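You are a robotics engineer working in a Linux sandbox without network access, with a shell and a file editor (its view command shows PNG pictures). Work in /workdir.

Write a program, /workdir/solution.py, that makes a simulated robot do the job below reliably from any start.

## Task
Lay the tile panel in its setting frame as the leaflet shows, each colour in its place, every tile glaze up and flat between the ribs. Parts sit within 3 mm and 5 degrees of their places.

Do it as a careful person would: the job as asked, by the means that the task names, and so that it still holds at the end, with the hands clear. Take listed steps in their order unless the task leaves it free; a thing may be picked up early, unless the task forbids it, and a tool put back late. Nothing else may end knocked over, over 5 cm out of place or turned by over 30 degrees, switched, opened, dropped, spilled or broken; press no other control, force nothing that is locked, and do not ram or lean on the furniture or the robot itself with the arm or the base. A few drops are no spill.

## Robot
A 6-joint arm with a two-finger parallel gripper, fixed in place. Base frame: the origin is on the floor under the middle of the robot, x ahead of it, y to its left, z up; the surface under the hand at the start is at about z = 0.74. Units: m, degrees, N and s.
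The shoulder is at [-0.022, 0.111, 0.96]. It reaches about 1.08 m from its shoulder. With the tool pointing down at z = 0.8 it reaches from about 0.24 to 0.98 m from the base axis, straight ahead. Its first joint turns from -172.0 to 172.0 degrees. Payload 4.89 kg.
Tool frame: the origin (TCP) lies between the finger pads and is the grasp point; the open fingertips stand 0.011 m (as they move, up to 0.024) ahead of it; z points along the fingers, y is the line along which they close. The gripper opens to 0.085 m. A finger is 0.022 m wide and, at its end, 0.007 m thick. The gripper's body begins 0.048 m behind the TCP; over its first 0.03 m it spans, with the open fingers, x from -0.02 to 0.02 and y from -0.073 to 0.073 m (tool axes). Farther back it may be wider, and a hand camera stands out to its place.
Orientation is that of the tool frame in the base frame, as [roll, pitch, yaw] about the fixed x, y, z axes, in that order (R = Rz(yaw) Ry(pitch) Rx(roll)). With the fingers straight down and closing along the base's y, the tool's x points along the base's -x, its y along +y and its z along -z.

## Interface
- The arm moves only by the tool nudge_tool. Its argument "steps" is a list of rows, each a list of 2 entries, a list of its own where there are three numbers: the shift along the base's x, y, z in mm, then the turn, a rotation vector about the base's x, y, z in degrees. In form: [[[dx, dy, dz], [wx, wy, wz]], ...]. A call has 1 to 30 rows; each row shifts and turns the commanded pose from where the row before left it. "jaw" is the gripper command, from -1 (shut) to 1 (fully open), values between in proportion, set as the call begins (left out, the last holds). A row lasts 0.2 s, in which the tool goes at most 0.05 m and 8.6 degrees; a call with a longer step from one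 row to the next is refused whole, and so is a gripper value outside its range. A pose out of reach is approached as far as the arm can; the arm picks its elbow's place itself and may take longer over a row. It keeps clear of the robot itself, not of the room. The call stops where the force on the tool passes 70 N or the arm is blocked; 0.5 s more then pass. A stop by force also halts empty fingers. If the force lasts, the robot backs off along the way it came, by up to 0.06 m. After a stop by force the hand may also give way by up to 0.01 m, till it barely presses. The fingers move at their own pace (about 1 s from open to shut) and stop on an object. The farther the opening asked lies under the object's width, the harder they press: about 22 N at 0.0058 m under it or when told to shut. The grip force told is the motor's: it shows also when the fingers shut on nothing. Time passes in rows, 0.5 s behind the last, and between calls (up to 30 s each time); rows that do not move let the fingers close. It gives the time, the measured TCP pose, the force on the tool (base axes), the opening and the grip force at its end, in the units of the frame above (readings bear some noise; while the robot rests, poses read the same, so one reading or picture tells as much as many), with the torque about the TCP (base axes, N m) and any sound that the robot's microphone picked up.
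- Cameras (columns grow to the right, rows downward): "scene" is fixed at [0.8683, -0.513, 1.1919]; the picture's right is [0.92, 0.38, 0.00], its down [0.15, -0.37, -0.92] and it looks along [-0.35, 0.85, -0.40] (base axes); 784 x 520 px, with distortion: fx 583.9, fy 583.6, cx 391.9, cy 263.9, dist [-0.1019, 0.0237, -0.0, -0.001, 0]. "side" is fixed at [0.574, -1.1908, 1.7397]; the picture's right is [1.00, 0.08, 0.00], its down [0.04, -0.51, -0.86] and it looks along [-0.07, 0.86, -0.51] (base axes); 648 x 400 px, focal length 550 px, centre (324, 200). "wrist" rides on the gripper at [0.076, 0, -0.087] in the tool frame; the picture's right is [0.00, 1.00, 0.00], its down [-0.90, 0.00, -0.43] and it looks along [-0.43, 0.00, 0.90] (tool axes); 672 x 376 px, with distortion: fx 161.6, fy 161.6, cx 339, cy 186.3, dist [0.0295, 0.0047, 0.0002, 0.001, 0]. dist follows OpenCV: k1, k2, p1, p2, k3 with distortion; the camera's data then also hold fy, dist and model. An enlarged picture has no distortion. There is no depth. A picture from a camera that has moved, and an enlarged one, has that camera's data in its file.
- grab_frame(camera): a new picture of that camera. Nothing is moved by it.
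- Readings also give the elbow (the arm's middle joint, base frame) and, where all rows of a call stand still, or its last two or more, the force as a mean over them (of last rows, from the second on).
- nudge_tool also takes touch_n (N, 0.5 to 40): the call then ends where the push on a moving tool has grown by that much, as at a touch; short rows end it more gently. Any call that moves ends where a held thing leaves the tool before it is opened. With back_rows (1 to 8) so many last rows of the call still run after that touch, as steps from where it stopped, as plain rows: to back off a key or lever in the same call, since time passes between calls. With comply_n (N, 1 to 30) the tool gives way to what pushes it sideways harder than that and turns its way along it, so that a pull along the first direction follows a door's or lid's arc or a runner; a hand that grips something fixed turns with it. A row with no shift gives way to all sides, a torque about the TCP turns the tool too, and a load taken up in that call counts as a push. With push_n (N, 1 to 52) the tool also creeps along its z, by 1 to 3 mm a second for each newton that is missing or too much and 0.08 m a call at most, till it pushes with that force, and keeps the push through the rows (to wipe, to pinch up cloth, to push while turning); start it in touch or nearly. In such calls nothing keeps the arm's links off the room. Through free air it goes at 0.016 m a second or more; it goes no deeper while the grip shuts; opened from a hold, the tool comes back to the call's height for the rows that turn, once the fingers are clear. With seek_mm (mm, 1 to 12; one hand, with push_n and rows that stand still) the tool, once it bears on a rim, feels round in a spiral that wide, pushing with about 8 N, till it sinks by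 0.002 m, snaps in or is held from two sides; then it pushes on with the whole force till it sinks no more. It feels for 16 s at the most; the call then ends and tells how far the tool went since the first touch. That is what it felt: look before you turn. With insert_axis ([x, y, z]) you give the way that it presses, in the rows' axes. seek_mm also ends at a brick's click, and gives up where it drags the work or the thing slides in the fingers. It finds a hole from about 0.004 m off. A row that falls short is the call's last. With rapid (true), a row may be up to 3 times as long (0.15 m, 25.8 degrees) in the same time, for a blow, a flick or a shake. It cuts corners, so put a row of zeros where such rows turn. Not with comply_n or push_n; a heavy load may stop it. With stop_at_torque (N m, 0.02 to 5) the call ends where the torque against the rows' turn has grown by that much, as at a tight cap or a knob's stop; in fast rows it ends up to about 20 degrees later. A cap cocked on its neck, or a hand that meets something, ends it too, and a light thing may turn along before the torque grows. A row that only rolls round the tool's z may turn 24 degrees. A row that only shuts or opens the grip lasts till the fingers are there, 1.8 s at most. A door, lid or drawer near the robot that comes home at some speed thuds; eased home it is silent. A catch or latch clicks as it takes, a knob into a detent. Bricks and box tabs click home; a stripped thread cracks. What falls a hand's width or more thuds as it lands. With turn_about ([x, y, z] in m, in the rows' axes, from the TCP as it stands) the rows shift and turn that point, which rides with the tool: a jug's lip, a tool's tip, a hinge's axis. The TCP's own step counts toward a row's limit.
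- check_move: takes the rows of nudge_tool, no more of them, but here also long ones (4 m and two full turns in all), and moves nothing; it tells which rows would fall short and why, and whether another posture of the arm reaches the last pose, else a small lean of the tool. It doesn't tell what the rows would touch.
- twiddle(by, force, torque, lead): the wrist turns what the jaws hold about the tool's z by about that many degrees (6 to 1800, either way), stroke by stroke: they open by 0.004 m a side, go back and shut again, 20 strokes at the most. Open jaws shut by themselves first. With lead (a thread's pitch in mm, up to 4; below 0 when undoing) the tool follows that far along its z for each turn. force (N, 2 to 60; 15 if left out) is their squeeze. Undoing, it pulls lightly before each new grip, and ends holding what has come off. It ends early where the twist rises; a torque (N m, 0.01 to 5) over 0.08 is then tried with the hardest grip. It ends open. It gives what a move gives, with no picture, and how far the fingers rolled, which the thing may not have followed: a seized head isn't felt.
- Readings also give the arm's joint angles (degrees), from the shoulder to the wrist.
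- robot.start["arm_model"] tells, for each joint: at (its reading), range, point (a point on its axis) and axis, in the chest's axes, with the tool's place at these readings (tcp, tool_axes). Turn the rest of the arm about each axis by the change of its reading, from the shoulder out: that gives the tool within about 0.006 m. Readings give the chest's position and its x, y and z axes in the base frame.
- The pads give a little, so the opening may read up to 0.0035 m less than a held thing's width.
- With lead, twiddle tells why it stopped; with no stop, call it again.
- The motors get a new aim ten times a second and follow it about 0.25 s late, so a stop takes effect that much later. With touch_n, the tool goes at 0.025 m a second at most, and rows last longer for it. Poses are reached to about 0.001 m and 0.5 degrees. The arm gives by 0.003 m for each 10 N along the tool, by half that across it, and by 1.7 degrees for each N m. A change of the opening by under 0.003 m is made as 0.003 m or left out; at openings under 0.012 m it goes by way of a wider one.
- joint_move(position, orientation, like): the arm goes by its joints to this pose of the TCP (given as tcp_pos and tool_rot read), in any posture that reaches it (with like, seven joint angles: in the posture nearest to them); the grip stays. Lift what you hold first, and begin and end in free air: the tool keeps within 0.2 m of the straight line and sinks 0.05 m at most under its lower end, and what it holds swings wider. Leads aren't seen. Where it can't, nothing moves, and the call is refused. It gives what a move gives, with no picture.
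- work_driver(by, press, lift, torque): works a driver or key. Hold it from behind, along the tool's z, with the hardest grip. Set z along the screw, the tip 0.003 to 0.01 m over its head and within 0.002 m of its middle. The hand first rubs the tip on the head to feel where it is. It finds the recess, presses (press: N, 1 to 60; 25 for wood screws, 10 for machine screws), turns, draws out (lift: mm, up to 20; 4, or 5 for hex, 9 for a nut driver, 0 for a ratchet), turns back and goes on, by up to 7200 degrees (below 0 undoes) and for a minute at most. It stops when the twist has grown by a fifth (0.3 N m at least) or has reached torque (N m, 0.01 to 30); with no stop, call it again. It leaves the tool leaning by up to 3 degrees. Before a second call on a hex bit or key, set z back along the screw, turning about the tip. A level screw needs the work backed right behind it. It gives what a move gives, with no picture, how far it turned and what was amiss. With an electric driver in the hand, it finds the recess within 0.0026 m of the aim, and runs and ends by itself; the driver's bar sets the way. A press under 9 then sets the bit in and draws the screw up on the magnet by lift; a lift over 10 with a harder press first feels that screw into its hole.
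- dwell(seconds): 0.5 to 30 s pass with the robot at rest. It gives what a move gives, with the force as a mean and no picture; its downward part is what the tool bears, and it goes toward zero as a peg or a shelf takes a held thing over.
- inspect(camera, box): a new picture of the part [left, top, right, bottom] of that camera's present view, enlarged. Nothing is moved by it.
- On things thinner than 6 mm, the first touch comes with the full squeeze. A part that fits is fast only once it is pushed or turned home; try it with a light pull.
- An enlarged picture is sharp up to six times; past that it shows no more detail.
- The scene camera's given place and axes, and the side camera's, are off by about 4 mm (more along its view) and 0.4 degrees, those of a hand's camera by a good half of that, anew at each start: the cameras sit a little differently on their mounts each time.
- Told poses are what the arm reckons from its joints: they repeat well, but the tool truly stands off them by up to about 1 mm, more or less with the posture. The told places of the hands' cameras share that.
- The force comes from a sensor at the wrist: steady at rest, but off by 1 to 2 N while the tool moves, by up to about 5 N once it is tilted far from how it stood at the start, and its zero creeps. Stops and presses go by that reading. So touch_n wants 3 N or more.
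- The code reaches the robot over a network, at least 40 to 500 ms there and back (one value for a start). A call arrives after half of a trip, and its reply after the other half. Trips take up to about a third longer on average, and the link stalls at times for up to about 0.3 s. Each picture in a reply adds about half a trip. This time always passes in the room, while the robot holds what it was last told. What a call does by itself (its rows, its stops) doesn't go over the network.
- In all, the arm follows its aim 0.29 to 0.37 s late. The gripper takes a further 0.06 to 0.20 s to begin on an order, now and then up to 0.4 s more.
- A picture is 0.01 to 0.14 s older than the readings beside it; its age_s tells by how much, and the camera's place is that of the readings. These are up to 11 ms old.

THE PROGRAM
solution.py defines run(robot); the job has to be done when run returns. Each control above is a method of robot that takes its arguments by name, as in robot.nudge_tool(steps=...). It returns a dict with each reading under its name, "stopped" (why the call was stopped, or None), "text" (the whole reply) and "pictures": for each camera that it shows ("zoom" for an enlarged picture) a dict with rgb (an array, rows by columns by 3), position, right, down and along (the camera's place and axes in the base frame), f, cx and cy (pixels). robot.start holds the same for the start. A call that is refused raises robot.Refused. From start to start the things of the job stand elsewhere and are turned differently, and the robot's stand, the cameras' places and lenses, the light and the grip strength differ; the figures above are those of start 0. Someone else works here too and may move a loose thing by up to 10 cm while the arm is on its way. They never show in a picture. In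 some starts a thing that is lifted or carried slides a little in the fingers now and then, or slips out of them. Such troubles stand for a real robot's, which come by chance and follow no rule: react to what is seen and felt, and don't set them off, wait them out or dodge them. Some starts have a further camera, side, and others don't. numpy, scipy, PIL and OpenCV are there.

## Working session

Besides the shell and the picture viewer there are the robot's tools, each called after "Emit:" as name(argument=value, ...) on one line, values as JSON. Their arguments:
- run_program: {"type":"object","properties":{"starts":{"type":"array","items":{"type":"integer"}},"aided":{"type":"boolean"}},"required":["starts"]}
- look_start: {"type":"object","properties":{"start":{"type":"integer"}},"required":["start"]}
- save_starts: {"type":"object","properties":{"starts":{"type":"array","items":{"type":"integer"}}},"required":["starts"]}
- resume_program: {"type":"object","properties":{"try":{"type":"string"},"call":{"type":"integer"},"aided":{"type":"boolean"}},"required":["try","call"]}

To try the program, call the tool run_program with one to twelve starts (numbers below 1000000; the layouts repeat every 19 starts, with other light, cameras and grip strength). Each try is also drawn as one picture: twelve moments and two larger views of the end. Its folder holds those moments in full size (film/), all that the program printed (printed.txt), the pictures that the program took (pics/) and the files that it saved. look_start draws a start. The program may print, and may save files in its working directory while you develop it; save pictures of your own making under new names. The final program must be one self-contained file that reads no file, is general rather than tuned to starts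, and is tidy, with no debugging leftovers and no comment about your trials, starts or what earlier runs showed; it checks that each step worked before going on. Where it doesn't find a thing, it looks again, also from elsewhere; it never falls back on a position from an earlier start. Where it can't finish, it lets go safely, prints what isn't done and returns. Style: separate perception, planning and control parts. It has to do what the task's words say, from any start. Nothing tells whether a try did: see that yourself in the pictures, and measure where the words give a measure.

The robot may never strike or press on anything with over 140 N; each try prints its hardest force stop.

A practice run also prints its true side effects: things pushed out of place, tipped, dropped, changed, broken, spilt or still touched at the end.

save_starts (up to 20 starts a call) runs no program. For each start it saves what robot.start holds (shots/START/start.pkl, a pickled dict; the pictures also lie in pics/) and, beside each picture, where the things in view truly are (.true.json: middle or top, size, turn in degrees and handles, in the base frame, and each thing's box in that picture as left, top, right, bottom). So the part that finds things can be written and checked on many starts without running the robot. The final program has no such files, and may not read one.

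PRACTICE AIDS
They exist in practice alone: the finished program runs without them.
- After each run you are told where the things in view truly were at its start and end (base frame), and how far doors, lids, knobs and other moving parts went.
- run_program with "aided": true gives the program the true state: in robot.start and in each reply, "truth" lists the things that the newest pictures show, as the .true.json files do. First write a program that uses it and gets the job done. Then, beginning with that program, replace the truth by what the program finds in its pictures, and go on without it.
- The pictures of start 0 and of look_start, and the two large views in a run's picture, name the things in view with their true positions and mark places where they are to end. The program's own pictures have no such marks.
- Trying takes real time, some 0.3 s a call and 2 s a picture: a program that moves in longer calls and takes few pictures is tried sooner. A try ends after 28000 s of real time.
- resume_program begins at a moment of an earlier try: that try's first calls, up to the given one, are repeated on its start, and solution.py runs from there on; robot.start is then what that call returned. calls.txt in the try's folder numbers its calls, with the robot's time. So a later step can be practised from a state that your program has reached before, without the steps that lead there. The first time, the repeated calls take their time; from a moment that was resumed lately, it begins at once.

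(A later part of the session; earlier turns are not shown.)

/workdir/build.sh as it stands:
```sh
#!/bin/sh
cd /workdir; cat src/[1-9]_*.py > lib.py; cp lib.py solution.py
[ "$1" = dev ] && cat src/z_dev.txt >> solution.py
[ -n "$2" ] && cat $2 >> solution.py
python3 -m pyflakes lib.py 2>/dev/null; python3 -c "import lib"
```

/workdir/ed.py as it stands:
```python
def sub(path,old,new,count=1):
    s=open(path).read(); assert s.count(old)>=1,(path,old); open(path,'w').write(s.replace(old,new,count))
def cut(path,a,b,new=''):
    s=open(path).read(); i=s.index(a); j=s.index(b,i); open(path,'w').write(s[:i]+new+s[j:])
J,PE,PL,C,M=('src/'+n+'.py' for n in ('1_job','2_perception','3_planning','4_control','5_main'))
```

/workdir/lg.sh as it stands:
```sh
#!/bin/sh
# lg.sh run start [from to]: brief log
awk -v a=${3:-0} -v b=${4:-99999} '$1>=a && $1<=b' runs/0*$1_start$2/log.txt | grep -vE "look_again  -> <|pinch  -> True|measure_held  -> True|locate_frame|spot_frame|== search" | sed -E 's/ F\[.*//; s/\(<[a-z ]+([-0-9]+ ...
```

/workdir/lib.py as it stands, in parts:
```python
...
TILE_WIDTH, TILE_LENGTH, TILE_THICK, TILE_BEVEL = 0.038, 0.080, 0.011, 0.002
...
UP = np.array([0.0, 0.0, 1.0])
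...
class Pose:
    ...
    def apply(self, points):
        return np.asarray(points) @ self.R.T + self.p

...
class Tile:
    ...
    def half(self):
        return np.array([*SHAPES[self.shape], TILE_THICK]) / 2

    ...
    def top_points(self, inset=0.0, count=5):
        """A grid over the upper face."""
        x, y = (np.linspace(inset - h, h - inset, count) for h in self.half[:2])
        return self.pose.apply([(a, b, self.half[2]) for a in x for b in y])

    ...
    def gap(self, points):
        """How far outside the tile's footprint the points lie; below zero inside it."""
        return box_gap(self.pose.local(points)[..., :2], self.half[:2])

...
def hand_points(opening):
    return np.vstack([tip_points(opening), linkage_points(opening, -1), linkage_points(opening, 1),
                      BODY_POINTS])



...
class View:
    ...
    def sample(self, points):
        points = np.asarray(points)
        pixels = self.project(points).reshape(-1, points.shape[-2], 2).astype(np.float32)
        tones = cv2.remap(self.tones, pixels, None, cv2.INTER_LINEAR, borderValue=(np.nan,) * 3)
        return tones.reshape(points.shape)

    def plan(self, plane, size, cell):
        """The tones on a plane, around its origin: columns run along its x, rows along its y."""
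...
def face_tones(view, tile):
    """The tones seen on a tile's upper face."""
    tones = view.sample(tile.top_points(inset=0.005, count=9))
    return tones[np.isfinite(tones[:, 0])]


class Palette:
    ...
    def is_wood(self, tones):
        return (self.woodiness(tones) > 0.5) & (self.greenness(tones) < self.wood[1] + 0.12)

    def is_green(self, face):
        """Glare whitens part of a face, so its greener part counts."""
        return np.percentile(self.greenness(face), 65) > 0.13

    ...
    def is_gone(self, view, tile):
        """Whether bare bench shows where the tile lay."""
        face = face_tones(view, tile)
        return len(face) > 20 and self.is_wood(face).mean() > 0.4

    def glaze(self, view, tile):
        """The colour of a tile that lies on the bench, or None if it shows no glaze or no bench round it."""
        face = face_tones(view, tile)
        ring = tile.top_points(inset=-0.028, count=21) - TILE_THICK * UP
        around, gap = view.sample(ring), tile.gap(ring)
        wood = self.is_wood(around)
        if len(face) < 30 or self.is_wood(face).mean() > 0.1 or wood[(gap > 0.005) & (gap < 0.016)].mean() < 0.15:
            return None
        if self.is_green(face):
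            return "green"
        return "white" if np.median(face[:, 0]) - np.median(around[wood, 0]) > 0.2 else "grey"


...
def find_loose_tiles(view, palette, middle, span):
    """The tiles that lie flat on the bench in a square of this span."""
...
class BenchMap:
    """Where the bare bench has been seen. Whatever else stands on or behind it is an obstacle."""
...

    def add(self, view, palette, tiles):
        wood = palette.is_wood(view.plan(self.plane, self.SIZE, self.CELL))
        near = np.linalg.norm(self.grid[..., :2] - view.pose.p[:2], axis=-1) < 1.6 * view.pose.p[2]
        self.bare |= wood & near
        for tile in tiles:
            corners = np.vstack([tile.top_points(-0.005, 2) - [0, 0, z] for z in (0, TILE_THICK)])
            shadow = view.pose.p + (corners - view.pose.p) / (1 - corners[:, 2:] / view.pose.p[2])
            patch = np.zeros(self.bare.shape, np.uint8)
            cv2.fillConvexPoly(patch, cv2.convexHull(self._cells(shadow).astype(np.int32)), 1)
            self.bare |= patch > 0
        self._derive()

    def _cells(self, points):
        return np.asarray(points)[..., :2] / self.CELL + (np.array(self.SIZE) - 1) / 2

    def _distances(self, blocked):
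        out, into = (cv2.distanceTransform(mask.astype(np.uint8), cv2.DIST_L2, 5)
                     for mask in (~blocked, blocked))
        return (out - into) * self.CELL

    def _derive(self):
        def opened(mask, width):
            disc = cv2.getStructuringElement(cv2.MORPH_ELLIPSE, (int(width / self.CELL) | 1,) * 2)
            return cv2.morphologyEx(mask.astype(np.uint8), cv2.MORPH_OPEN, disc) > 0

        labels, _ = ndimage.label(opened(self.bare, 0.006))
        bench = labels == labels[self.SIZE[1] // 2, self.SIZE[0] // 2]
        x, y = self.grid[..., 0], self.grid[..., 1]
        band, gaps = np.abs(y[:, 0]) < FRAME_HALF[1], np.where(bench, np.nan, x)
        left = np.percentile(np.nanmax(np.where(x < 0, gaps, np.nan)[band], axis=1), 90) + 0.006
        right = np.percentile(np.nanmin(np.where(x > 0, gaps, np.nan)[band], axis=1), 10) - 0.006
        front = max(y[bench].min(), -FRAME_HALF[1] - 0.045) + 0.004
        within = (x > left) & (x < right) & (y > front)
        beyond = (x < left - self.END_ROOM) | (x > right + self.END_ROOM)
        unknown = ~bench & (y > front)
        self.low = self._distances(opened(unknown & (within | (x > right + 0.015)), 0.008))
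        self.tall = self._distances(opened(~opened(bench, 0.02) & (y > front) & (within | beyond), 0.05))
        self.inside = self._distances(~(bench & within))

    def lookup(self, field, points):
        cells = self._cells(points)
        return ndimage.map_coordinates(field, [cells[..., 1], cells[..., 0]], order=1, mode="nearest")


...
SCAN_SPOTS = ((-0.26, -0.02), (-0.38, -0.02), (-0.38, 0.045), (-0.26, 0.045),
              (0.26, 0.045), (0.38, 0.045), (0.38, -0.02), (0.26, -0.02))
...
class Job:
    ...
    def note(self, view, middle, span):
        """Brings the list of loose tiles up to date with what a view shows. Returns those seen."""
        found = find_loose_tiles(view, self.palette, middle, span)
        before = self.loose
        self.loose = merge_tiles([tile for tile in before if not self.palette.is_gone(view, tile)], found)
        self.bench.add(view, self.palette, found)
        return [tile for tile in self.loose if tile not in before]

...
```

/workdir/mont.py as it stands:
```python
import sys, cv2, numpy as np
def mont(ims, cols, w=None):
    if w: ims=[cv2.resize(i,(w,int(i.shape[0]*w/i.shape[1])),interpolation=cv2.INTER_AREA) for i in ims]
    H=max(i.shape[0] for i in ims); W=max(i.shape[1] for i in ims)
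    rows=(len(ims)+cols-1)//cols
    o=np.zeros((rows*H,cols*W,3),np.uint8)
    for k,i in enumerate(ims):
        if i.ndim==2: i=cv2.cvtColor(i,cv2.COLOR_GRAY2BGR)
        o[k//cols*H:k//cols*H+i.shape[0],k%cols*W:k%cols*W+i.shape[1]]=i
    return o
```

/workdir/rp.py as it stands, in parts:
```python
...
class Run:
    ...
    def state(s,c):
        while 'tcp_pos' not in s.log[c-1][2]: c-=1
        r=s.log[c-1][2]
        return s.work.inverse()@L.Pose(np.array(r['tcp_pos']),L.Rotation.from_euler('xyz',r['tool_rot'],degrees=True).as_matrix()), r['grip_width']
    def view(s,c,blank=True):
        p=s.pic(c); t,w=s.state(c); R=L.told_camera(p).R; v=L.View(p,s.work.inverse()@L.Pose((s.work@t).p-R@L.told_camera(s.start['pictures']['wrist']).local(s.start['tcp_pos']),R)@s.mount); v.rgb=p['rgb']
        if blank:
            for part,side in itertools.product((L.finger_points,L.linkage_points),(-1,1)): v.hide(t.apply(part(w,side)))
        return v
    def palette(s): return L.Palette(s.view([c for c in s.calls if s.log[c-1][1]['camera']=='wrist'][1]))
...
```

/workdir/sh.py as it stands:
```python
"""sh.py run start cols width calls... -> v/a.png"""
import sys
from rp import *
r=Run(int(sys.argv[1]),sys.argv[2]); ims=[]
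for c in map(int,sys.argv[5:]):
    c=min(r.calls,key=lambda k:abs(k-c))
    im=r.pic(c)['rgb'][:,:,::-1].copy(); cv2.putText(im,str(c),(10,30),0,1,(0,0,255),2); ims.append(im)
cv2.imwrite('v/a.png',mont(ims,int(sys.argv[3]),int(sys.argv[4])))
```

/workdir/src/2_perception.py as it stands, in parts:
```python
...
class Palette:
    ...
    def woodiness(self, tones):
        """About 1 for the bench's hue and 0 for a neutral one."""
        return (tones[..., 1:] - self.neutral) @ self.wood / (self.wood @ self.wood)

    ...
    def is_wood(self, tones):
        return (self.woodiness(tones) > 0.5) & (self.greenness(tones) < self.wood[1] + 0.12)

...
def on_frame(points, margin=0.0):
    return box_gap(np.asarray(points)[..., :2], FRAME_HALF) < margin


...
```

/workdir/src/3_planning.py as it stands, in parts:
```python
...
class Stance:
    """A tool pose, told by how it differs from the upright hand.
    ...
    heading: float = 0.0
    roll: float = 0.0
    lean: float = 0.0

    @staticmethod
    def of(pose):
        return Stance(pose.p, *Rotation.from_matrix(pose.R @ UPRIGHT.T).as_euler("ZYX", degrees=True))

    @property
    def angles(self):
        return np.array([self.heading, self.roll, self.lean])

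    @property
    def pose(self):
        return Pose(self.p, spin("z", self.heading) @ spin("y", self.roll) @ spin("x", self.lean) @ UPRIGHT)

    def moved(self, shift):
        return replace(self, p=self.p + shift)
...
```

Emit:
run_program(starts=[3,6], aided=true)

```text
start 3: the program ran to its end; ended at 1258 s after 712 calls; force stops 0; side effects: none; picture: runs/017_start3/film.png
truly, at the start (base frame, m): green long tile middle [0.449, 0.551, 0.754], turned 45.0 degrees; grey long tile middle [0.324, 0.52, 0.754], turned 45.0 degrees; white square tile middle [0.439, 0.688, 0.754], turned 45.0 degrees; green long tile middle [0.784, 0.06, 0.754], turned 45.0 degrees; grey long tile middle [0.831, 0.014, 0.754], turned 45.0 degrees; white square tile middle [0.86, 0.267, 0.754], turned 45.0 degrees; green long tile middle [0.278, 0.566, 0.754], turned 45.0 degrees; grey square tile middle [0.952, 0.176, 0.754], turned 45.0 degrees; white long tile middle [0.231, 0.613, 0.754], turned 45.0 degrees; green long tile middle [0.707, 0.161, 0.754], turned -73.0 degrees; grey long tile middle [0.815, 0.185, 0.754], turned 45.0 degrees; white long tile middle [0.862, 0.138, 0.754], turned 45.0 degrees; grey long tile middle [0.402, 0.598, 0.754], turned 45.0 degrees; white long tile middle [0.371, 0.473, 0.754], turned 45.0 degrees; green square tile middle [0.906, 0.222, 0.754], turned 45.0 degrees; grey long tile middle [0.356, 0.644, 0.754], turned 45.0 degrees
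truly, at the end (base frame, m): green long tile middle [0.437, 0.397, 0.759], turned -45.0 degrees; grey long tile middle [0.465, 0.456, 0.759], turned 45.0 degrees; white square tile middle [0.511, 0.501, 0.759], turned 45.0 degrees; green long tile middle [0.614, 0.397, 0.759], turned 135.0 degrees; grey long tile middle [0.615, 0.278, 0.759], turned -45.0 degrees; white square tile middle [0.689, 0.323, 0.759], turned -46.0 degrees; green long tile middle [0.495, 0.397, 0.759], turned -45.0 degrees; grey square tile middle [0.719, 0.293, 0.759], turned 45.0 degrees; white long tile middle [0.644, 0.337, 0.759], turned 45.0 degrees; green long tile middle [0.645, 0.219, 0.759], turned -135.0 degrees; grey long tile middle [0.555, 0.278, 0.759], turned 135.0 degrees; white long tile middle [0.584, 0.338, 0.759], turned 45.0 degrees; grey long tile middle [0.525, 0.456, 0.759], turned 45.0 degrees; white long tile middle [0.525, 0.337, 0.759], turned 44.0 degrees; green square tile middle [0.599, 0.233, 0.759], turned 45.0 degrees; grey long tile middle [0.674, 0.278, 0.759], turned 134.0 degrees
laid 19 calls 712 clock 1257.5 real 866 cpu 54

start 6: the program ran to its end; ended at 931 s after 504 calls; force stops 0; side effects: none; picture: runs/017_start6/film.png
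truly, at the start (base frame, m): green long tile middle [0.52, 0.48, 0.754], turned 45.0 degrees; grey long tile middle [0.395, 0.449, 0.754], turned 45.0 degrees; white square tile middle [0.51, 0.617, 0.754], turned 45.0 degrees; green long tile middle [0.855, -0.011, 0.754], turned 45.0 degrees; grey long tile middle [0.902, -0.057, 0.754], turned 45.0 degrees; white square tile middle [0.931, 0.197, 0.754], turned 45.0 degrees; green long tile middle [0.349, 0.496, 0.754], turned 45.0 degrees; grey square tile middle [1.049, 0.105, 0.754], turned -172.0 degrees; white long tile middle [0.302, 0.542, 0.754], turned 45.0 degrees; green long tile middle [0.762, 0.083, 0.754], turned 45.0 degrees; grey long tile middle [0.886, 0.114, 0.754], turned 45.0 degrees; white long tile middle [0.933, 0.067, 0.754], turned 45.0 degrees; grey long tile middle [0.473, 0.527, 0.754], turned 45.0 degrees; white long tile middle [0.442, 0.402, 0.754], turned 45.0 degrees; green square tile middle [0.977, 0.151, 0.754], turned 45.0 degrees; grey long tile middle [0.426, 0.573, 0.754], turned 45.0 degrees
truly, at the end (base frame, m): green long tile middle [0.507, 0.326, 0.759], turned 135.0 degrees; grey long tile middle [0.537, 0.386, 0.759], turned 45.0 degrees; white square tile middle [0.582, 0.43, 0.759], turned 45.0 degrees; green long tile middle [0.715, 0.148, 0.759], turned 45.0 degrees; grey long tile middle [0.685, 0.207, 0.759], turned -45.0 degrees; white square tile middle [0.552, 0.281, 0.759], turned 45.0 degrees; green long tile middle [0.566, 0.327, 0.759], turned -45.0 degrees; grey square tile middle [1.049, 0.105, 0.754], turned -172.0 degrees; white long tile middle [0.715, 0.266, 0.759], turned 45.0 degrees; green long tile middle [0.686, 0.326, 0.759],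 turned 135.0 degrees; grey long tile middle [0.626, 0.207, 0.759], turned -45.0 degrees; white long tile middle [0.656, 0.267, 0.759], turned 45.0 degrees; grey long tile middle [0.596, 0.386, 0.759], turned 45.0 degrees; white long tile middle [0.596, 0.267, 0.759], turned 45.0 degrees; green square tile middle [0.977, 0.151, 0.754], turned 45.0 degrees; grey long tile middle [0.745, 0.208, 0.759], turned -45.0 degrees
Not done: the arm could not go its way (out of reach). 3 of 19 tiles are not laid.
laid 16 calls 504 clock 930.4 real 715 cpu 84
```

```bash
cd /workdir && ./lg.sh 17 3 | grep -vE "choose \(-?[0-9]|scan" | sed -E 's/ at \[.*//' | cut -d' ' -f1- | awk '{printf "%s |", $0} /press -?0.000/ {print ""}' | sed -E 's/ +/ /g; s/STOP touch/T/g; s/== tamp \([-0-9,]+\)/TAMP/g' | cut -c1-330
```

```text
 20 calibrate (P([-3.5 -0.8 5.6] [-0.13 0.01 0.01]) P([ 2.2 2. -5.5] [0.16 0.23 0.05]) 0.0001) | 41 INJECT off 2.2,-0.9 yaw -0.2 | 51 T | 56 press 0.0001 |
 62 INJECT off 3.4,2.5 yaw -1.5 | 68 T | 73 press 0.0025 | 73 TAMP | 89 press -0.0001 |
 97 pinch False | 103 find_stray < long -290.7,-13.4,5.8 y92.9 p0.2 r0.1> | 108 INJECT off -4.0,1.0 yaw -0.5 | 118 press 0.0036 | 118 TAMP | 134 press 0.0001 |
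 140 INJECT off 2.9,-2.3 yaw -3.4 | 150 press 0.0034 | 150 TAMP | 166 press 0.0002 |
 172 INJECT off 3.0,-2.1 yaw 2.3 | 185 press 0.0035 | 185 TAMP | 203 press 0.0001 |
 209 INJECT off 1.7,1.5 yaw 1.1 | 219 press 0.0001 |
 225 INJECT off 4.0,2.5 yaw -1.4 | 235 press 0.0040 | 235 TAMP | 253 press 0.0002 |
 259 INJECT off 3.0,3.9 yaw -1.3 | 269 press 0.0036 | 269 TAMP | 287 press 0.0001 |
 293 INJECT off -1.6,-2.1 yaw -5.2 | 304 press 0.0035 | 304 TAMP | 322 press 0.0001 |
 329 INJECT off 2.5,0.8 yaw 1.7 | 341 press 0.0035 | 341 TAMP | 357 press 0.0002 |
 363 INJECT off 1.8,3.8 yaw -1.4 | 368 T | 379 press 0.0001 |
 385 INJECT off -3.9,-0.1 yaw -0.2 | 395 press 0.0033 | 395 TAMP | 413 press 0.0001 |
 419 INJECT off 3.8,2.5 yaw -4.3 | 424 T | 434 press 0.0001 |
 440 INJECT off 2.9,0.5 yaw 1.4 | 450 press 0.0025 | 450 TAMP | 468 press 0.0002 |
 475 INJECT off -2.8,4.1 yaw -0.6 | 486 press 0.0038 | 486 TAMP | 504 press 0.0002 |
 510 INJECT off 1.4,3.4 yaw -3.2 | 515 T | 526 press 0.0002 |
 532 INJECT off 1.9,1.2 yaw 4.8 | 543 press 0.0000 |
 549 INJECT off -2.0,2.3 yaw -0.8 | 560 press 0.0029 | 560 TAMP | 578 press 0.0002 |
 585 INJECT off 0.6,-4.0 yaw -1.6 | 596 press 0.0032 | 596 TAMP | 614 press 0.0001 |
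 614 == check_panel () | 619 press 0.0001 |
 624 press 0.0002 |
 629 press -0.0001 |
 634 press 0.0001 |
 639 press 0.0001 |
 644 press 0.0001 |
 649 press 0.0000 |
 654 press 0.0002 |
 659 press 0.0000 |
 664 press 0.0000 |
 669 press 0.0001 |
 674 press 0.0001 |
 679 press -0.0002 |
 684 press 0.0000 |
 689 press 0.0001 |
 694 press 0.0001 |
 699 press 0.0000 |
 704 press 0.0002 |
 709 press 0.0000 |
```

```bash
cd /workdir && ./lg.sh 17 6 | grep -vE "choose \(-?[0-9]|scan" | sed -E 's/ at \[.*//' | cut -d' ' -f1- | awk '{printf "%s |", $0} /press -?0.000/ {print ""}' | sed -E 's/ +/ /g; s/STOP touch/T/g; s/== tamp \([-0-9,]+\)/TAMP/g' | cut -c1-330; tail -14 runs/017_start6/log.txt | cut -c1-220
```

```text
 20 calibrate (P([ 2.4 3.1 -2.1] [-0.14 -0.01 -0. ]) P([-4.1 0.9 3.1] [ 0.17 0.26 -0.18]) 0.0001) | 41 INJECT off 1.8,-0.1 yaw -0.6 | 48 T | 53 press -0.0002 |
 60 INJECT off -1.1,-3.3 yaw 1.1 | 66 T | 71 press -0.0002 |
 77 INJECT off 2.3,1.2 yaw -0.3 | 87 press -0.0001 |
 95 INJECT off 2.3,0.9 yaw -2.8 | 106 press 0.0030 | 106 TAMP | 124 press -0.0002 |
 131 INJECT off 4.1,-0.1 yaw -4.6 | 142 press 0.0040 | 142 TAMP | 160 press -0.0000 |
 166 INJECT off -0.9,-1.6 yaw 1.1 | 177 press -0.0001 |
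 183 INJECT off 2.5,-2.5 yaw 1.4 | 193 press -0.0001 |
 199 INJECT off -3.4,-0.0 yaw -2.7 | 204 T | 214 press -0.0001 |
 220 INJECT off -1.8,1.0 yaw 1.1 | 232 press -0.0002 |
 238 INJECT off 0.8,-2.6 yaw -1.0 | 250 press 0.0024 | 250 TAMP | 266 press -0.0002 |
 274 INJECT off -0.4,3.6 yaw -1.1 | 276 STOP SLIP | 277 measure_held False | 284 find_stray < long 108.5,17.5,14.5 y89.2 p-1.0 r-1.3> | 284 choose (None <white long 108.5,17.5,14.5 y89.2 p-1.0 r-1.3> G[108.0,17.1,34.4 h-0.8 r-1.3 l1.0] w38 o48 c3.0) | 291 T | 293 set_aside True | 309 press 0.0001 |
 316 INJECT off -2.6,-0.1 yaw 0.4 | 331 press 0.0030 | 331 TAMP | 347 press -0.0001 |
 353 INJECT off -0.5,3.1 yaw 4.3 | 363 press 0.0031 | 363 TAMP | 381 press -0.0001 |
 387 INJECT off -2.7,3.8 yaw 0.1 | 392 T | 406 press -0.0000 |
 412 INJECT off -1.2,-4.1 yaw 0.4 | 422 press 0.0031 | 422 TAMP | 440 press -0.0001 |
 447 INJECT off 1.1,3.3 yaw 1.0 | 452 T | 465 press -0.0004 |
 471 INJECT off 2.1,-0.2 yaw 1.4 | 473 STOP SLIP | 473 measure_held False | 480 find_stray < square -264.3,142.0,5.6 y3.6 p1.4 r1.0> | 484 T | 485 pinch False | 491 find_stray < square -264.7,141.3,6.3 y4.2 p1.2 r-0.2> | 495 T | 496 pinch False | 502 find_stray < square -264.4,142.4,5.4 y3.5 p0.6 r0.1> | 503 STOP None | 504 STOP
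 482 look_again  -> <white square -264.3,142.5,5.5 y3.5> 
 484 STOP touch at [-263.3,141.1,68.4 h2.2 r-1.0 l1.0] goal [-264.3,142.5,29.1 h3.5] F[-2.2, -2.7, 1.5] w47.9
 485 pinch  -> False at [-263.6,142.1,70.3 h2.9] w48.3 f2 held None
 485 == search ([-0.264  0.142  0.   ] <white square -264.4,142.3,5.5 y2.9>)
 491 find_stray  -> < square -264.7,141.3,6.3 y4.2 p1.2 r-0.2> 
 491 choose  -> (<white square 105.0,63.0,10.5 y90.0> <white square -264.5,142.3,5.5 y3.1> G[-264.2,135.6,29.1 h3.1] w38 o48 c0.2) 
 493 look_again  -> <white square -264.2,142.4,5.5 y3.3> 
 495 STOP touch at [-264.1,135.8,56.0 h3.4] goal [-263.8,135.6,29.1 h3.3] F[0.1, -0.2, 0.3] w48.3
 496 pinch  -> False at [-263.2,135.6,66.3 h3.4] w48.3 f0 held None
 496 == search ([-0.265  0.142  0.   ] <white square -264.5,142.3,5.5 y3.1>)
 502 find_stray  -> < square -264.4,142.4,5.4 y3.5 p0.6 r0.1> 
 502 choose  -> (<white square 105.0,63.0,10.5 y90.0> <white square -264.4,142.2,5.5 y3.1> G[-264.8,149.0,29.1 h3.1] w38 o48 c0.2) 
 503 STOP None at [-263.3,141.7,73.3 h0.4 r-1.8 l-0.5] goal [-264.8,149.0,66.4 h3.1] F[-19.6, -25.8, 18.7] w73.8
 504 STOP None at [-265.0,149.3,158.4 h3.1] goal [-263.3,141.7,165.1 h0.4 r-1.8 l-0.5] F[0.0, 0.2, -0.1] w70.3
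```

```bash
cd /workdir; grep -nE "^ *4(6[0-9]|7[0-9]|8[0-5]) " runs/017_start6/log.txt | cut -c1-200; cat > t20.py <<'E'
from rp import *
import re,sys
n,st=sys.argv[1:3]; r=Run(n,st); pal=r.palette(); b=L.BenchMap()
wr=[c for c in r.calls if r.log[c-1][1]['camera']=='wrist']; b.add(r.view(wr[1]),pal,[])
log=[l.split() for l in open(r.dir+'/log.txt')]
calls=[]
for l in log:
    if l[1] in('scan','look_again'): calls.append(int(l[0]))
    if l[1]=='find_stray': calls+=[int(l[0])-4,int(l[0])-2,int(l[0])]
ims=[]
def show(t):
    im=np.dstack([b.bare*120,(b.low<0)*120+b.bare*60,(b.tall<0)*220]).astype(np.uint8)[::-1][40:300,120:680].copy(); cv2.putText(im,t,(5,15),0,.5,(255,255,255)); ims.append(im)
for k,c in enumerate(calls):
    if c not in r.calls: continue
    b.add(r.view(c),pal,[] if k>7 else L.find_loose_tiles(r.view(c),pal,np.array([*L.SCAN_SPOTS[k],0]),.44))
    if k==7 or c in map(int,sys.argv[3:]): show(str(c))
show('end')
while len(ims)%2: ims.append(ims[0]*0)
cv2.imwrite('v/a.png',np.vstack([np.hstack(ims[i:i+2]) for i in range(0,len(ims),2)]))
print(calls)
E
python3 t20.py 17 6 280 467 482
```

```text
141: 465 press  -> -0.0004 
142: 465 choose  -> (<white square 105.0,63.0,10.5 y90.0> <white square -264.4,146.5,5.5 y88.6> G[-273.4,146.7,29.1 h-91.4] w38 o48 c2.2) 
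143: 468 look_again  -> <white square -264.9,145.1,5.5 y-0.1> 
144: 471 pinch  -> True at [-273.8,145.0,29.3 h-90.3] w38.5 f22 held <white square -8.9,0.0,23.8 y179.8 p0.1 r179.9>
145: 471 INJECT off 2.1,-0.2 yaw 1.4
146: 473 STOP stopped in row 1: the held thing left the tool; the commanded pose is now the measured one at [-273.7,144.9,51.8 h-90.3] goal [-273.7,144.9,52.2 h-90.3] F[0.0, 0.0, 0.0] w30.1
147: 473 measure_held  -> False at [-273.7,144.9,51.8 h-90.3] w30.1 f0 held None
148: 473 == search ([-0.274  0.145  0.   ] <white square -264.4,146.5,5.5 y88.6>)
149: 480 find_stray  -> < square -264.3,142.0,5.6 y3.6 p1.4 r1.0> 
150: 480 choose  -> (<white square 105.0,63.0,10.5 y90.0> <white square -264.4,142.3,5.5 y2.9> G[-264.4,142.3,29.1 h2.9] w38 o48 c0.0) 
151: 482 look_again  -> <white square -264.3,142.5,5.5 y3.5> 
152: 484 STOP touch at [-263.3,141.1,68.4 h2.2 r-1.0 l1.0] goal [-264.3,142.5,29.1 h3.5] F[-2.2, -2.7, 1.5] w47.9
153: 485 pinch  -> False at [-263.6,142.1,70.3 h2.9] w48.3 f2 held None
154: 485 == search ([-0.264  0.142  0.   ] <white square -264.4,142.3,5.5 y2.9>)
[22, 24, 26, 28, 30, 32, 34, 36, 38, 56, 74, 90, 127, 163, 180, 196, 217, 235, 269, 280, 282, 284, 284, 296, 312, 350, 384, 409, 443, 468, 476, 478, 480, 482, 487, 489, 491, 493, 498, 500, 502]
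```

View /workdir/v/a.png

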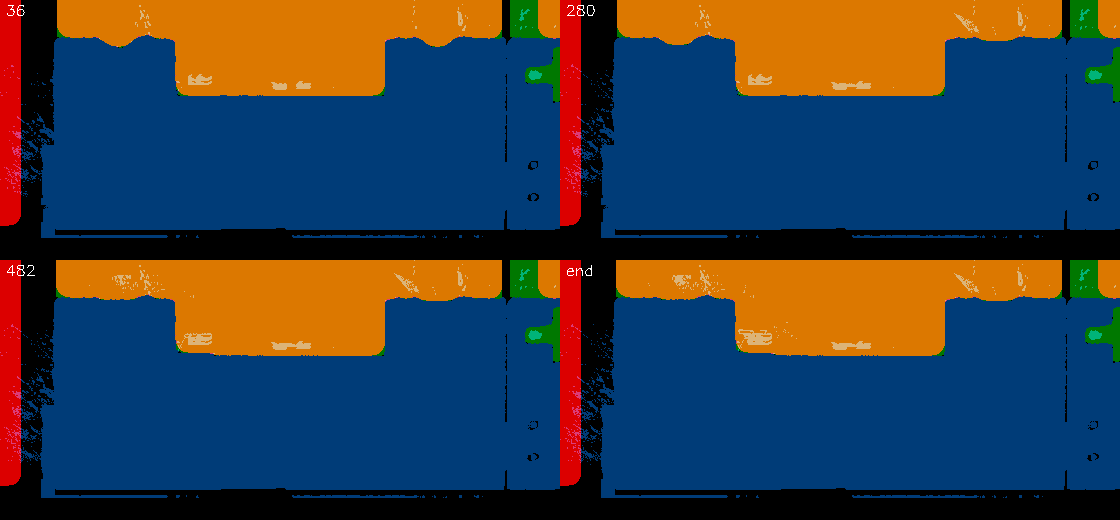

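```bash
cd /workdir && python3 - <<'E'
s=open('t20.py').read()
s=s.replace("""    b.add(r.view(c),pal,[] if k>7 else L.find_loose_tiles(r.view(c),pal,np.array([*L.SCAN_SPOTS[k],0]),.44))
""","""    if k>7 and c<460: b.add(r.view(c),pal,[]); continue
    f=L.find_loose_tiles(r.view(c),pal,np.array([*L.SCAN_SPOTS[k],0]) if k<8 else np.array([-.27,.145,0]),.44 if k<8 else .3)
    b.add(r.view(c),pal,f)
    if k>7: print(c,[(t.kind,(t.pose.p*1e3).round()) for t in f], b.lookup(b.tall,L.Stance(np.array([-.2644,.1423,.0291]),2.9).pose.apply(L.hand_points(.048))).min())
""")
open('t20.py','w').write(s)
E
python3 t20.py 17 6 468 478 480; cp v/a.png v/b.png; python3 sh.py 17 6 3 430 476 478 480
```

```text
468 [('white square', array([-265.,  145.,    6.]))] -0.012334187
476 [('white square', array([-264.,  143.,    6.]))] -0.012334187
478 [('white square', array([-265.,  142.,    6.]))] -0.012334187
480 [('green long', array([-173.,  182.,    6.])), ('white square', array([-264.,  142.,    6.]))] 0.04499242
482 [('white square', array([-264.,  143.,    6.]))] 0.04499242
487 [('white square', array([-264.,  142.,    6.]))] 0.04499242
489 [('white square', array([-265.,  143.,    6.]))] 0.04499242
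491 [('white square', array([-265.,  142.,    6.])), ('green long', array([-184.,  186.,    5.]))] 0.04499242
493 [('white square', array([-264.,  142.,    6.]))] 0.04499242
498 [('white square', array([-264.,  143.,    6.]))] 0.04499242
500 [('white square', array([-265.,  142.,    6.]))] 0.04499242
502 [('green long', array([-184.,  187.,    5.])), ('white square', array([-264.,  142.,    6.]))] 0.04499242
[22, 24, 26, 28, 30, 32, 34, 36, 38, 56, 74, 90, 127, 163, 180, 196, 217, 235, 269, 280, 282, 284, 284, 296, 312, 350, 384, 409, 443, 468, 476, 478, 480, 482, 487, 489, 491, 493, 498, 500, 502]
```

View /workdir/v/b.png

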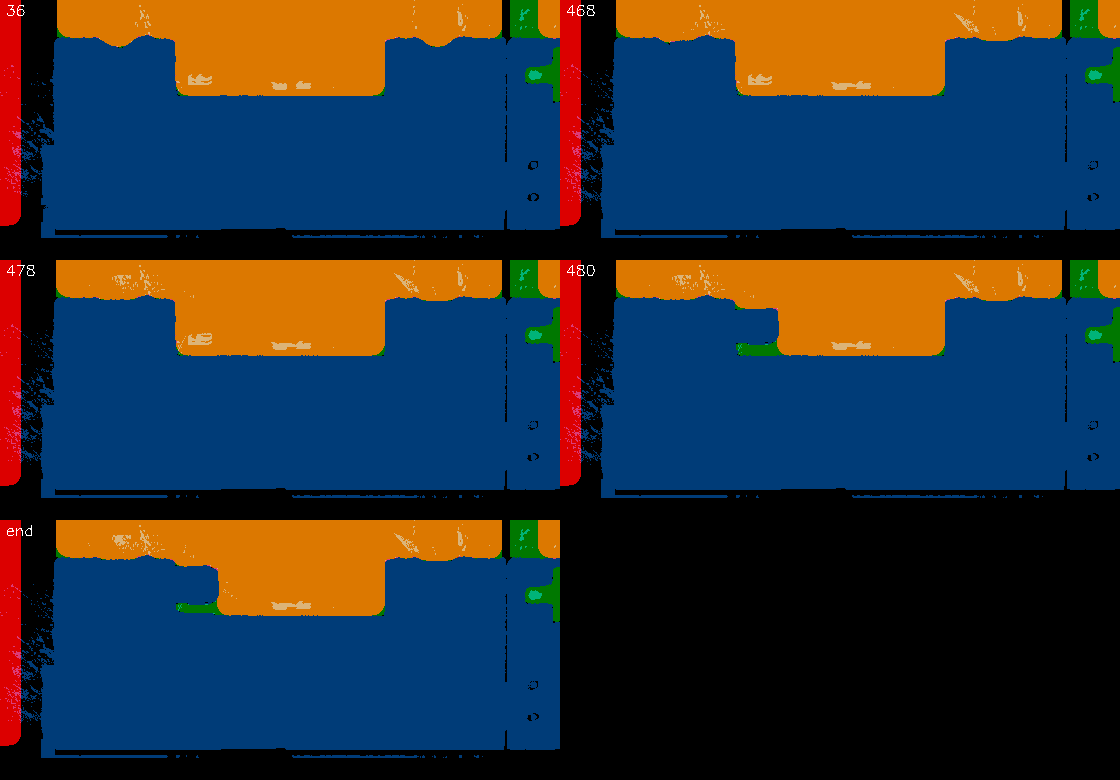

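View /workdir/v/a.png

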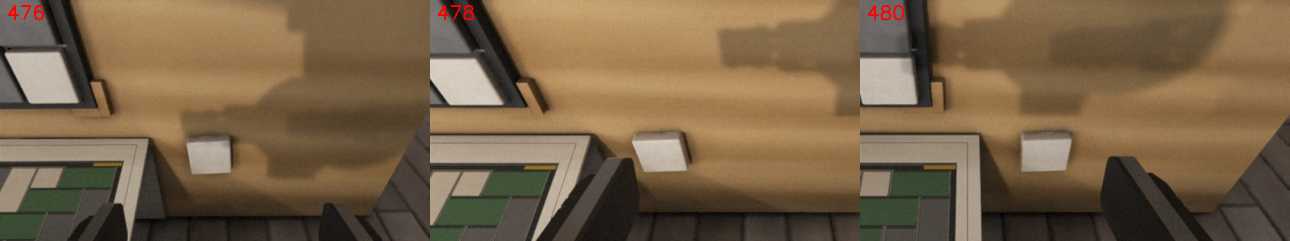

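```bash
cd /workdir && python3 - <<'E'
from ed import *
cut(PE,'    def add(self, view, palette, tiles):','    def _cells','''    def add(self, view, palette, tiles):
        """Takes in a view and the tiles found in it. Returns those that have the bench around them,
        which those printed on the leaflet have not."""
        wood = palette.is_wood(view.plan(self.plane, self.SIZE, self.CELL))
        near = np.linalg.norm(self.grid[..., :2] - view.pose.p[:2], axis=-1) < 1.6 * view.pose.p[2]
        self.bare |= wood & near
        bench = self._bench().astype(np.float32)
        tiles = [tile for tile in tiles if self.lookup(bench, tile.surroundings(0.005, 0.02)).mean() > 0.4]
        for tile in tiles:
            corners = np.vstack([tile.top_points(-0.005, 2) - [0, 0, z] for z in (0, TILE_THICK)])
            shadow = view.pose.p + (corners - view.pose.p) / (1 - corners[:, 2:] / view.pose.p[2])
            patch = np.zeros(self.bare.shape, np.uint8)
            cv2.fillConvexPoly(patch, cv2.convexHull(self._cells(shadow).astype(np.int32)), 1)
            self.bare |= patch > 0
        self._derive()
        return tiles

''')
cut(PE,'    def _derive(self):','        x, y = self.grid[..., 0]','''    def _opened(self, mask, width):
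        disc = cv2.getStructuringElement(cv2.MORPH_ELLIPSE, (int(width / self.CELL) | 1,) * 2)
        return cv2.morphologyEx(mask.astype(np.uint8), cv2.MORPH_OPEN, disc) > 0

    def _bench(self):
        """What is bare and of one piece with the ground under the frame."""
        labels, _ = ndimage.label(self._opened(self.bare, 0.006))
        return labels == labels[self.SIZE[1] // 2, self.SIZE[0] // 2]

    def _derive(self):
        bench, opened = self._bench(), self._opened
''')
sub(J,'''    @property
    def corners(self):''','''    def surroundings(self, near, far):
        """Points on the ground under it that lie between near and far from its sides."""
        points = self.top_points(inset=-far, count=25) - TILE_THICK * UP
        return points[(self.gap(points) > near) & (self.gap(points) <= far)]

    @property
    def corners(self):''')
cut(PE,'''        face = face_tones(view, tile)
        ring = tile''','''        if self.is_green(face):
            return "green"''','''        face, around = face_tones(view, tile), view.sample(tile.surroundings(0.003, 0.028))
        wood = self.is_wood(around)
        if len(face) < 30 or self.is_wood(face).mean() > 0.1 or wood.mean() < 0.1:
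            return None
''')
sub(M,'''        found = find_loose_tiles(view, self.palette, middle, span)
''','''        found = self.bench.add(view, self.palette, find_loose_tiles(view, self.palette, middle, span))
''')
sub(M,'''        self.bench.add(view, self.palette, found)
''','')
E
./build.sh dev; cat > t21.py <<'E'
from rp import *
import sys
from multiprocessing import Pool
cv2.setNumThreads(1)
def f(a):
    r=Run(*a); pal=r.palette(); b=L.BenchMap(); out=[]
    wr=[c for c in r.calls if r.log[c-1][1]['camera']=='wrist']; b.add(r.view(wr[1]),pal,[])
    for c in wr[8:]:
        t,w=r.state(c); s=L.Stance.of(t)
        if r.log[c-2][2].get('finger_force',0)>5: continue
        v=r.view(c); h,wd=v.tones.shape[:2]; d=v.pose.R@np.linalg.solve(v.K,[wd/2,h/2,1]); m=v.pose.p-d*v.pose.p[2]/d[2]
        if s.p[2]>.17: m=np.array([s.p[0],s.p[1]+.01,0])
        found=L.find_loose_tiles(v,pal,m,.44 if s.p[2]>.17 else .3)
        b.add(v,pal,[]); bb=b._bench().astype(np.float32)
        for t in found:
            x,y=t.pose.p[:2]; ph=(abs(x)<.21 and y>.125) or y>.25 or abs(x)>.45
            out.append((ph,round(float(b.lookup(bb,t.surroundings(.005,.02)).mean()),2),a,c,t.kind,round(x*1e3),round(y*1e3)))
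        b.add(v,pal,found)
    return out
if __name__=='__main__':
    with Pool(2) as p: o=sum(p.map(f,eval(sys.argv[1]),1),[])
    print('phantoms',*sorted([x for x in o if x[0]],reverse=True)[:25],sep='\n'); print('real',len(o),*sorted(x for x in o if not x[0])[:10],sep='\n')
E
time python3 t21.py "((17,6),(17,3),(14,2),(14,13),(12,13),(13,13),(13,5),(12,0))"
```

```text
phantoms
(np.True_, 0.34, (17, 6), 502, 'green long', -184, 187)
(np.True_, 0.28, (17, 6), 480, 'green long', -173, 178)
(np.True_, 0.25, (17, 6), 498, 'green long', -168, 178)
(np.True_, 0.11, (14, 2), 481, 'green long', 177, 189)
(np.True_, 0.07, (12, 13), 22, 'green long', -142, 166)
real
1061
(np.False_, 0.49, (17, 3), 30, 'grey long', 426, -54)
(np.False_, 0.56, (17, 6), 22, 'white square', -265, 146)
(np.False_, 0.59, (12, 0), 26, 'grey long', 424, -54)
(np.False_, 0.63, (12, 13), 26, 'grey long', 424, -55)
(np.False_, 0.63, (13, 13), 22, 'white long', -424, -55)
(np.False_, 0.63, (17, 3), 22, 'white long', -424, -55)
(np.False_, 0.63, (17, 6), 22, 'white long', -424, -55)
(np.False_, 0.64, (12, 0), 22, 'white long', -424, -55)
(np.False_, 0.64, (12, 13), 22, 'white long', -423, -55)
(np.False_, 0.64, (13, 5), 22, 'white long', -424, -55)
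real	3m48.531s
user	7m22.480s
sys	0m1.207s
```

```bash
cd /workdir && python3 - <<'E'
from ed import *
sub(PE,'''        bench = self._bench().astype(np.float32)
        tiles = [tile for tile in tiles if self.lookup(bench, tile.surroundings(0.005, 0.02)).mean() > 0.4]
''','''        bench = self._bench().astype(np.float32)
        tiles = [tile for tile in tiles if self._flanked(tile, bench) > 0.4]
''')
sub(PE,'''Returns those that have the bench around them,
        which those printed on the leaflet have not."""''','''Returns those with bench on opposite sides,
        which those printed on the leaflet have not."""''')
sub(PE,'''    def _derive(self):''','''    def _flanked(self, tile, bench):
        """The share of bench on the poorer of two opposite sides, for the better pair of sides."""
        points = tile.surroundings(0.005, 0.02)
        shares, local = self.lookup(bench, points), tile.pose.local(points)
        return max(min(shares[sign * local[:, axis] > tile.half[axis]].mean() for sign in (-1, 1))
                   for axis in (0, 1))

    def _derive(self):''')
sub('t21.py','b.lookup(bb,t.surroundings(.005,.02)).mean()','b._flanked(t,bb)')
E
./build.sh dev; time python3 t21.py "((17,6),(17,3),(14,2),(14,13),(12,13),(13,13),(13,5),(12,0))"
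```

```text
phantoms
(np.True_, 0.27, (17, 6), 502, 'green long', -184, 187)
(np.True_, 0.2, (17, 6), 480, 'green long', -173, 178)
(np.True_, 0.08, (17, 6), 498, 'green long', -168, 178)
(np.True_, 0.0, (14, 2), 481, 'green long', 177, 189)
(np.True_, 0.0, (12, 13), 22, 'green long', -142, 166)
real
1061
(np.False_, 0.09, (17, 3), 30, 'grey long', 426, -54)
(np.False_, 0.11, (17, 3), 32, 'grey long', 425, -54)
(np.False_, 0.54, (17, 6), 22, 'white square', -265, 146)
(np.False_, 0.62, (14, 13), 28, 'grey long', 424, -55)
(np.False_, 0.64, (12, 0), 26, 'grey long', 424, -54)
(np.False_, 0.77, (14, 13), 36, 'grey long', 424, -55)
(np.False_, 0.8, (12, 13), 26, 'grey long', 424, -55)
(np.False_, 0.8, (13, 13), 22, 'white long', -424, -55)
(np.False_, 0.81, (12, 0), 22, 'white long', -424, -55)
(np.False_, 0.81, (13, 13), 26, 'grey long', 424, -54)
real	3m46.493s
user	7m21.028s
sys	0m1.672s
```

```bash
cd /workdir && sed -i 's/self._flanked(tile, bench) > 0.4/self._flanked(tile, bench) > 0.5/' src/2_perception.py && ./build.sh dev && cat > t22.py <<'E'
from rp import *
pts=np.array([(x,.125+z*.25,z) for x in np.linspace(-.2,.2,80) for z in (.005,.010,.015,.02)])
side=np.array([(s*.205,.125+z*.25,z) for s in (-1,1) for z in np.linspace(.01,.08,30)])
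ben=np.array([(x,y,0) for x in np.linspace(-.42,.42,120) for y in (-.115,0,.105,.2,.225) if not L.on_frame(np.array([x,y,0]),.012) and (y<.12 or abs(x)>.23)])
for a in ((17,6),(17,3),(14,2),(14,13),(13,5),(12,0)):
    r=Run(*a); pal=r.palette(); wr=[c for c in r.calls if r.log[c-1][1]['camera']=='wrist']; W=[[],[],[]]
    for c in wr[8:]:
        if r.log[c-2][2].get('finger_force',0)>5: continue
        v=r.view(c)
        for k,p in enumerate((pts,side,ben)):
            w=pal.woodiness(v.sample(p)); W[k]+=list(w[np.isfinite(w)])
    print(a,pal.wood,'foot',np.percentile(W[0],[50,90,99]),'side',np.percentile(W[1],[50,90,99]),'bench',np.percentile(W[2],[10,20,50]))
E
python3 t22.py
```

```text
(17, 6) [0.359 0.062] foot [0.345 0.414 1.002] side [0.318 0.402 0.575] bench [0.887 0.95  1.04 ]
(17, 3) [0.359 0.058] foot [0.332 0.361 0.876] side [0.311 0.344 0.549] bench [0.882 0.95  1.03 ]
(14, 2) [0.363 0.058] foot [0.32  0.35  0.841] side [0.283 0.333 0.386] bench [0.926 0.969 1.031]
(14, 13) [0.36  0.061] foot [0.329 0.37  1.164] side [0.27  0.336 0.491] bench [0.881 0.957 1.03 ]
(13, 5) [0.381 0.06 ] foot [0.368 0.404 1.072] side [0.338 0.379 0.395] bench [0.821 0.906 1.015]
(12, 0) [0.366 0.063] foot [0.346 0.37  1.258] side [0.308 0.36  0.535] bench [0.9   0.951 1.026]
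```

```bash
cd /workdir && sed -i 's/(self.woodiness(tones) > 0.5)/(self.woodiness(tones) > 0.62)/' src/2_perception.py && ./build.sh dev
cat > chk.py <<'E'
"""chk.py run: true end poses vs places, from printed.txt/result text if there; else from rec"""
import sys,glob,os
for d in sorted(glob.glob(f'/workdir/runs/{int(sys.argv[1]):03d}_start*')): print(d,os.listdir(d))
E
python3 chk.py 17; cat runs/017_start6/printed.txt | head; head -3 runs/017_start6/calls.txt
```

```text
/workdir/runs/017_start3 ['log.txt', 'film', 'calls.txt', 'solution.py', 'rec.pkl', 'printed.txt', 'pics', 'film.png']
/workdir/runs/017_start6 ['log.txt', 'film', 'calls.txt', 'solution.py', 'rec.pkl', 'printed.txt', 'pics', 'film.png']
Not done: the arm could not go its way (out of reach). 3 of 19 tiles are not laid.
laid 16 calls 504 clock 930.4 real 715 cpu 84
1 0.1 s inspect
2 4.9 s inspect
3 8.7 s nudge_tool
```

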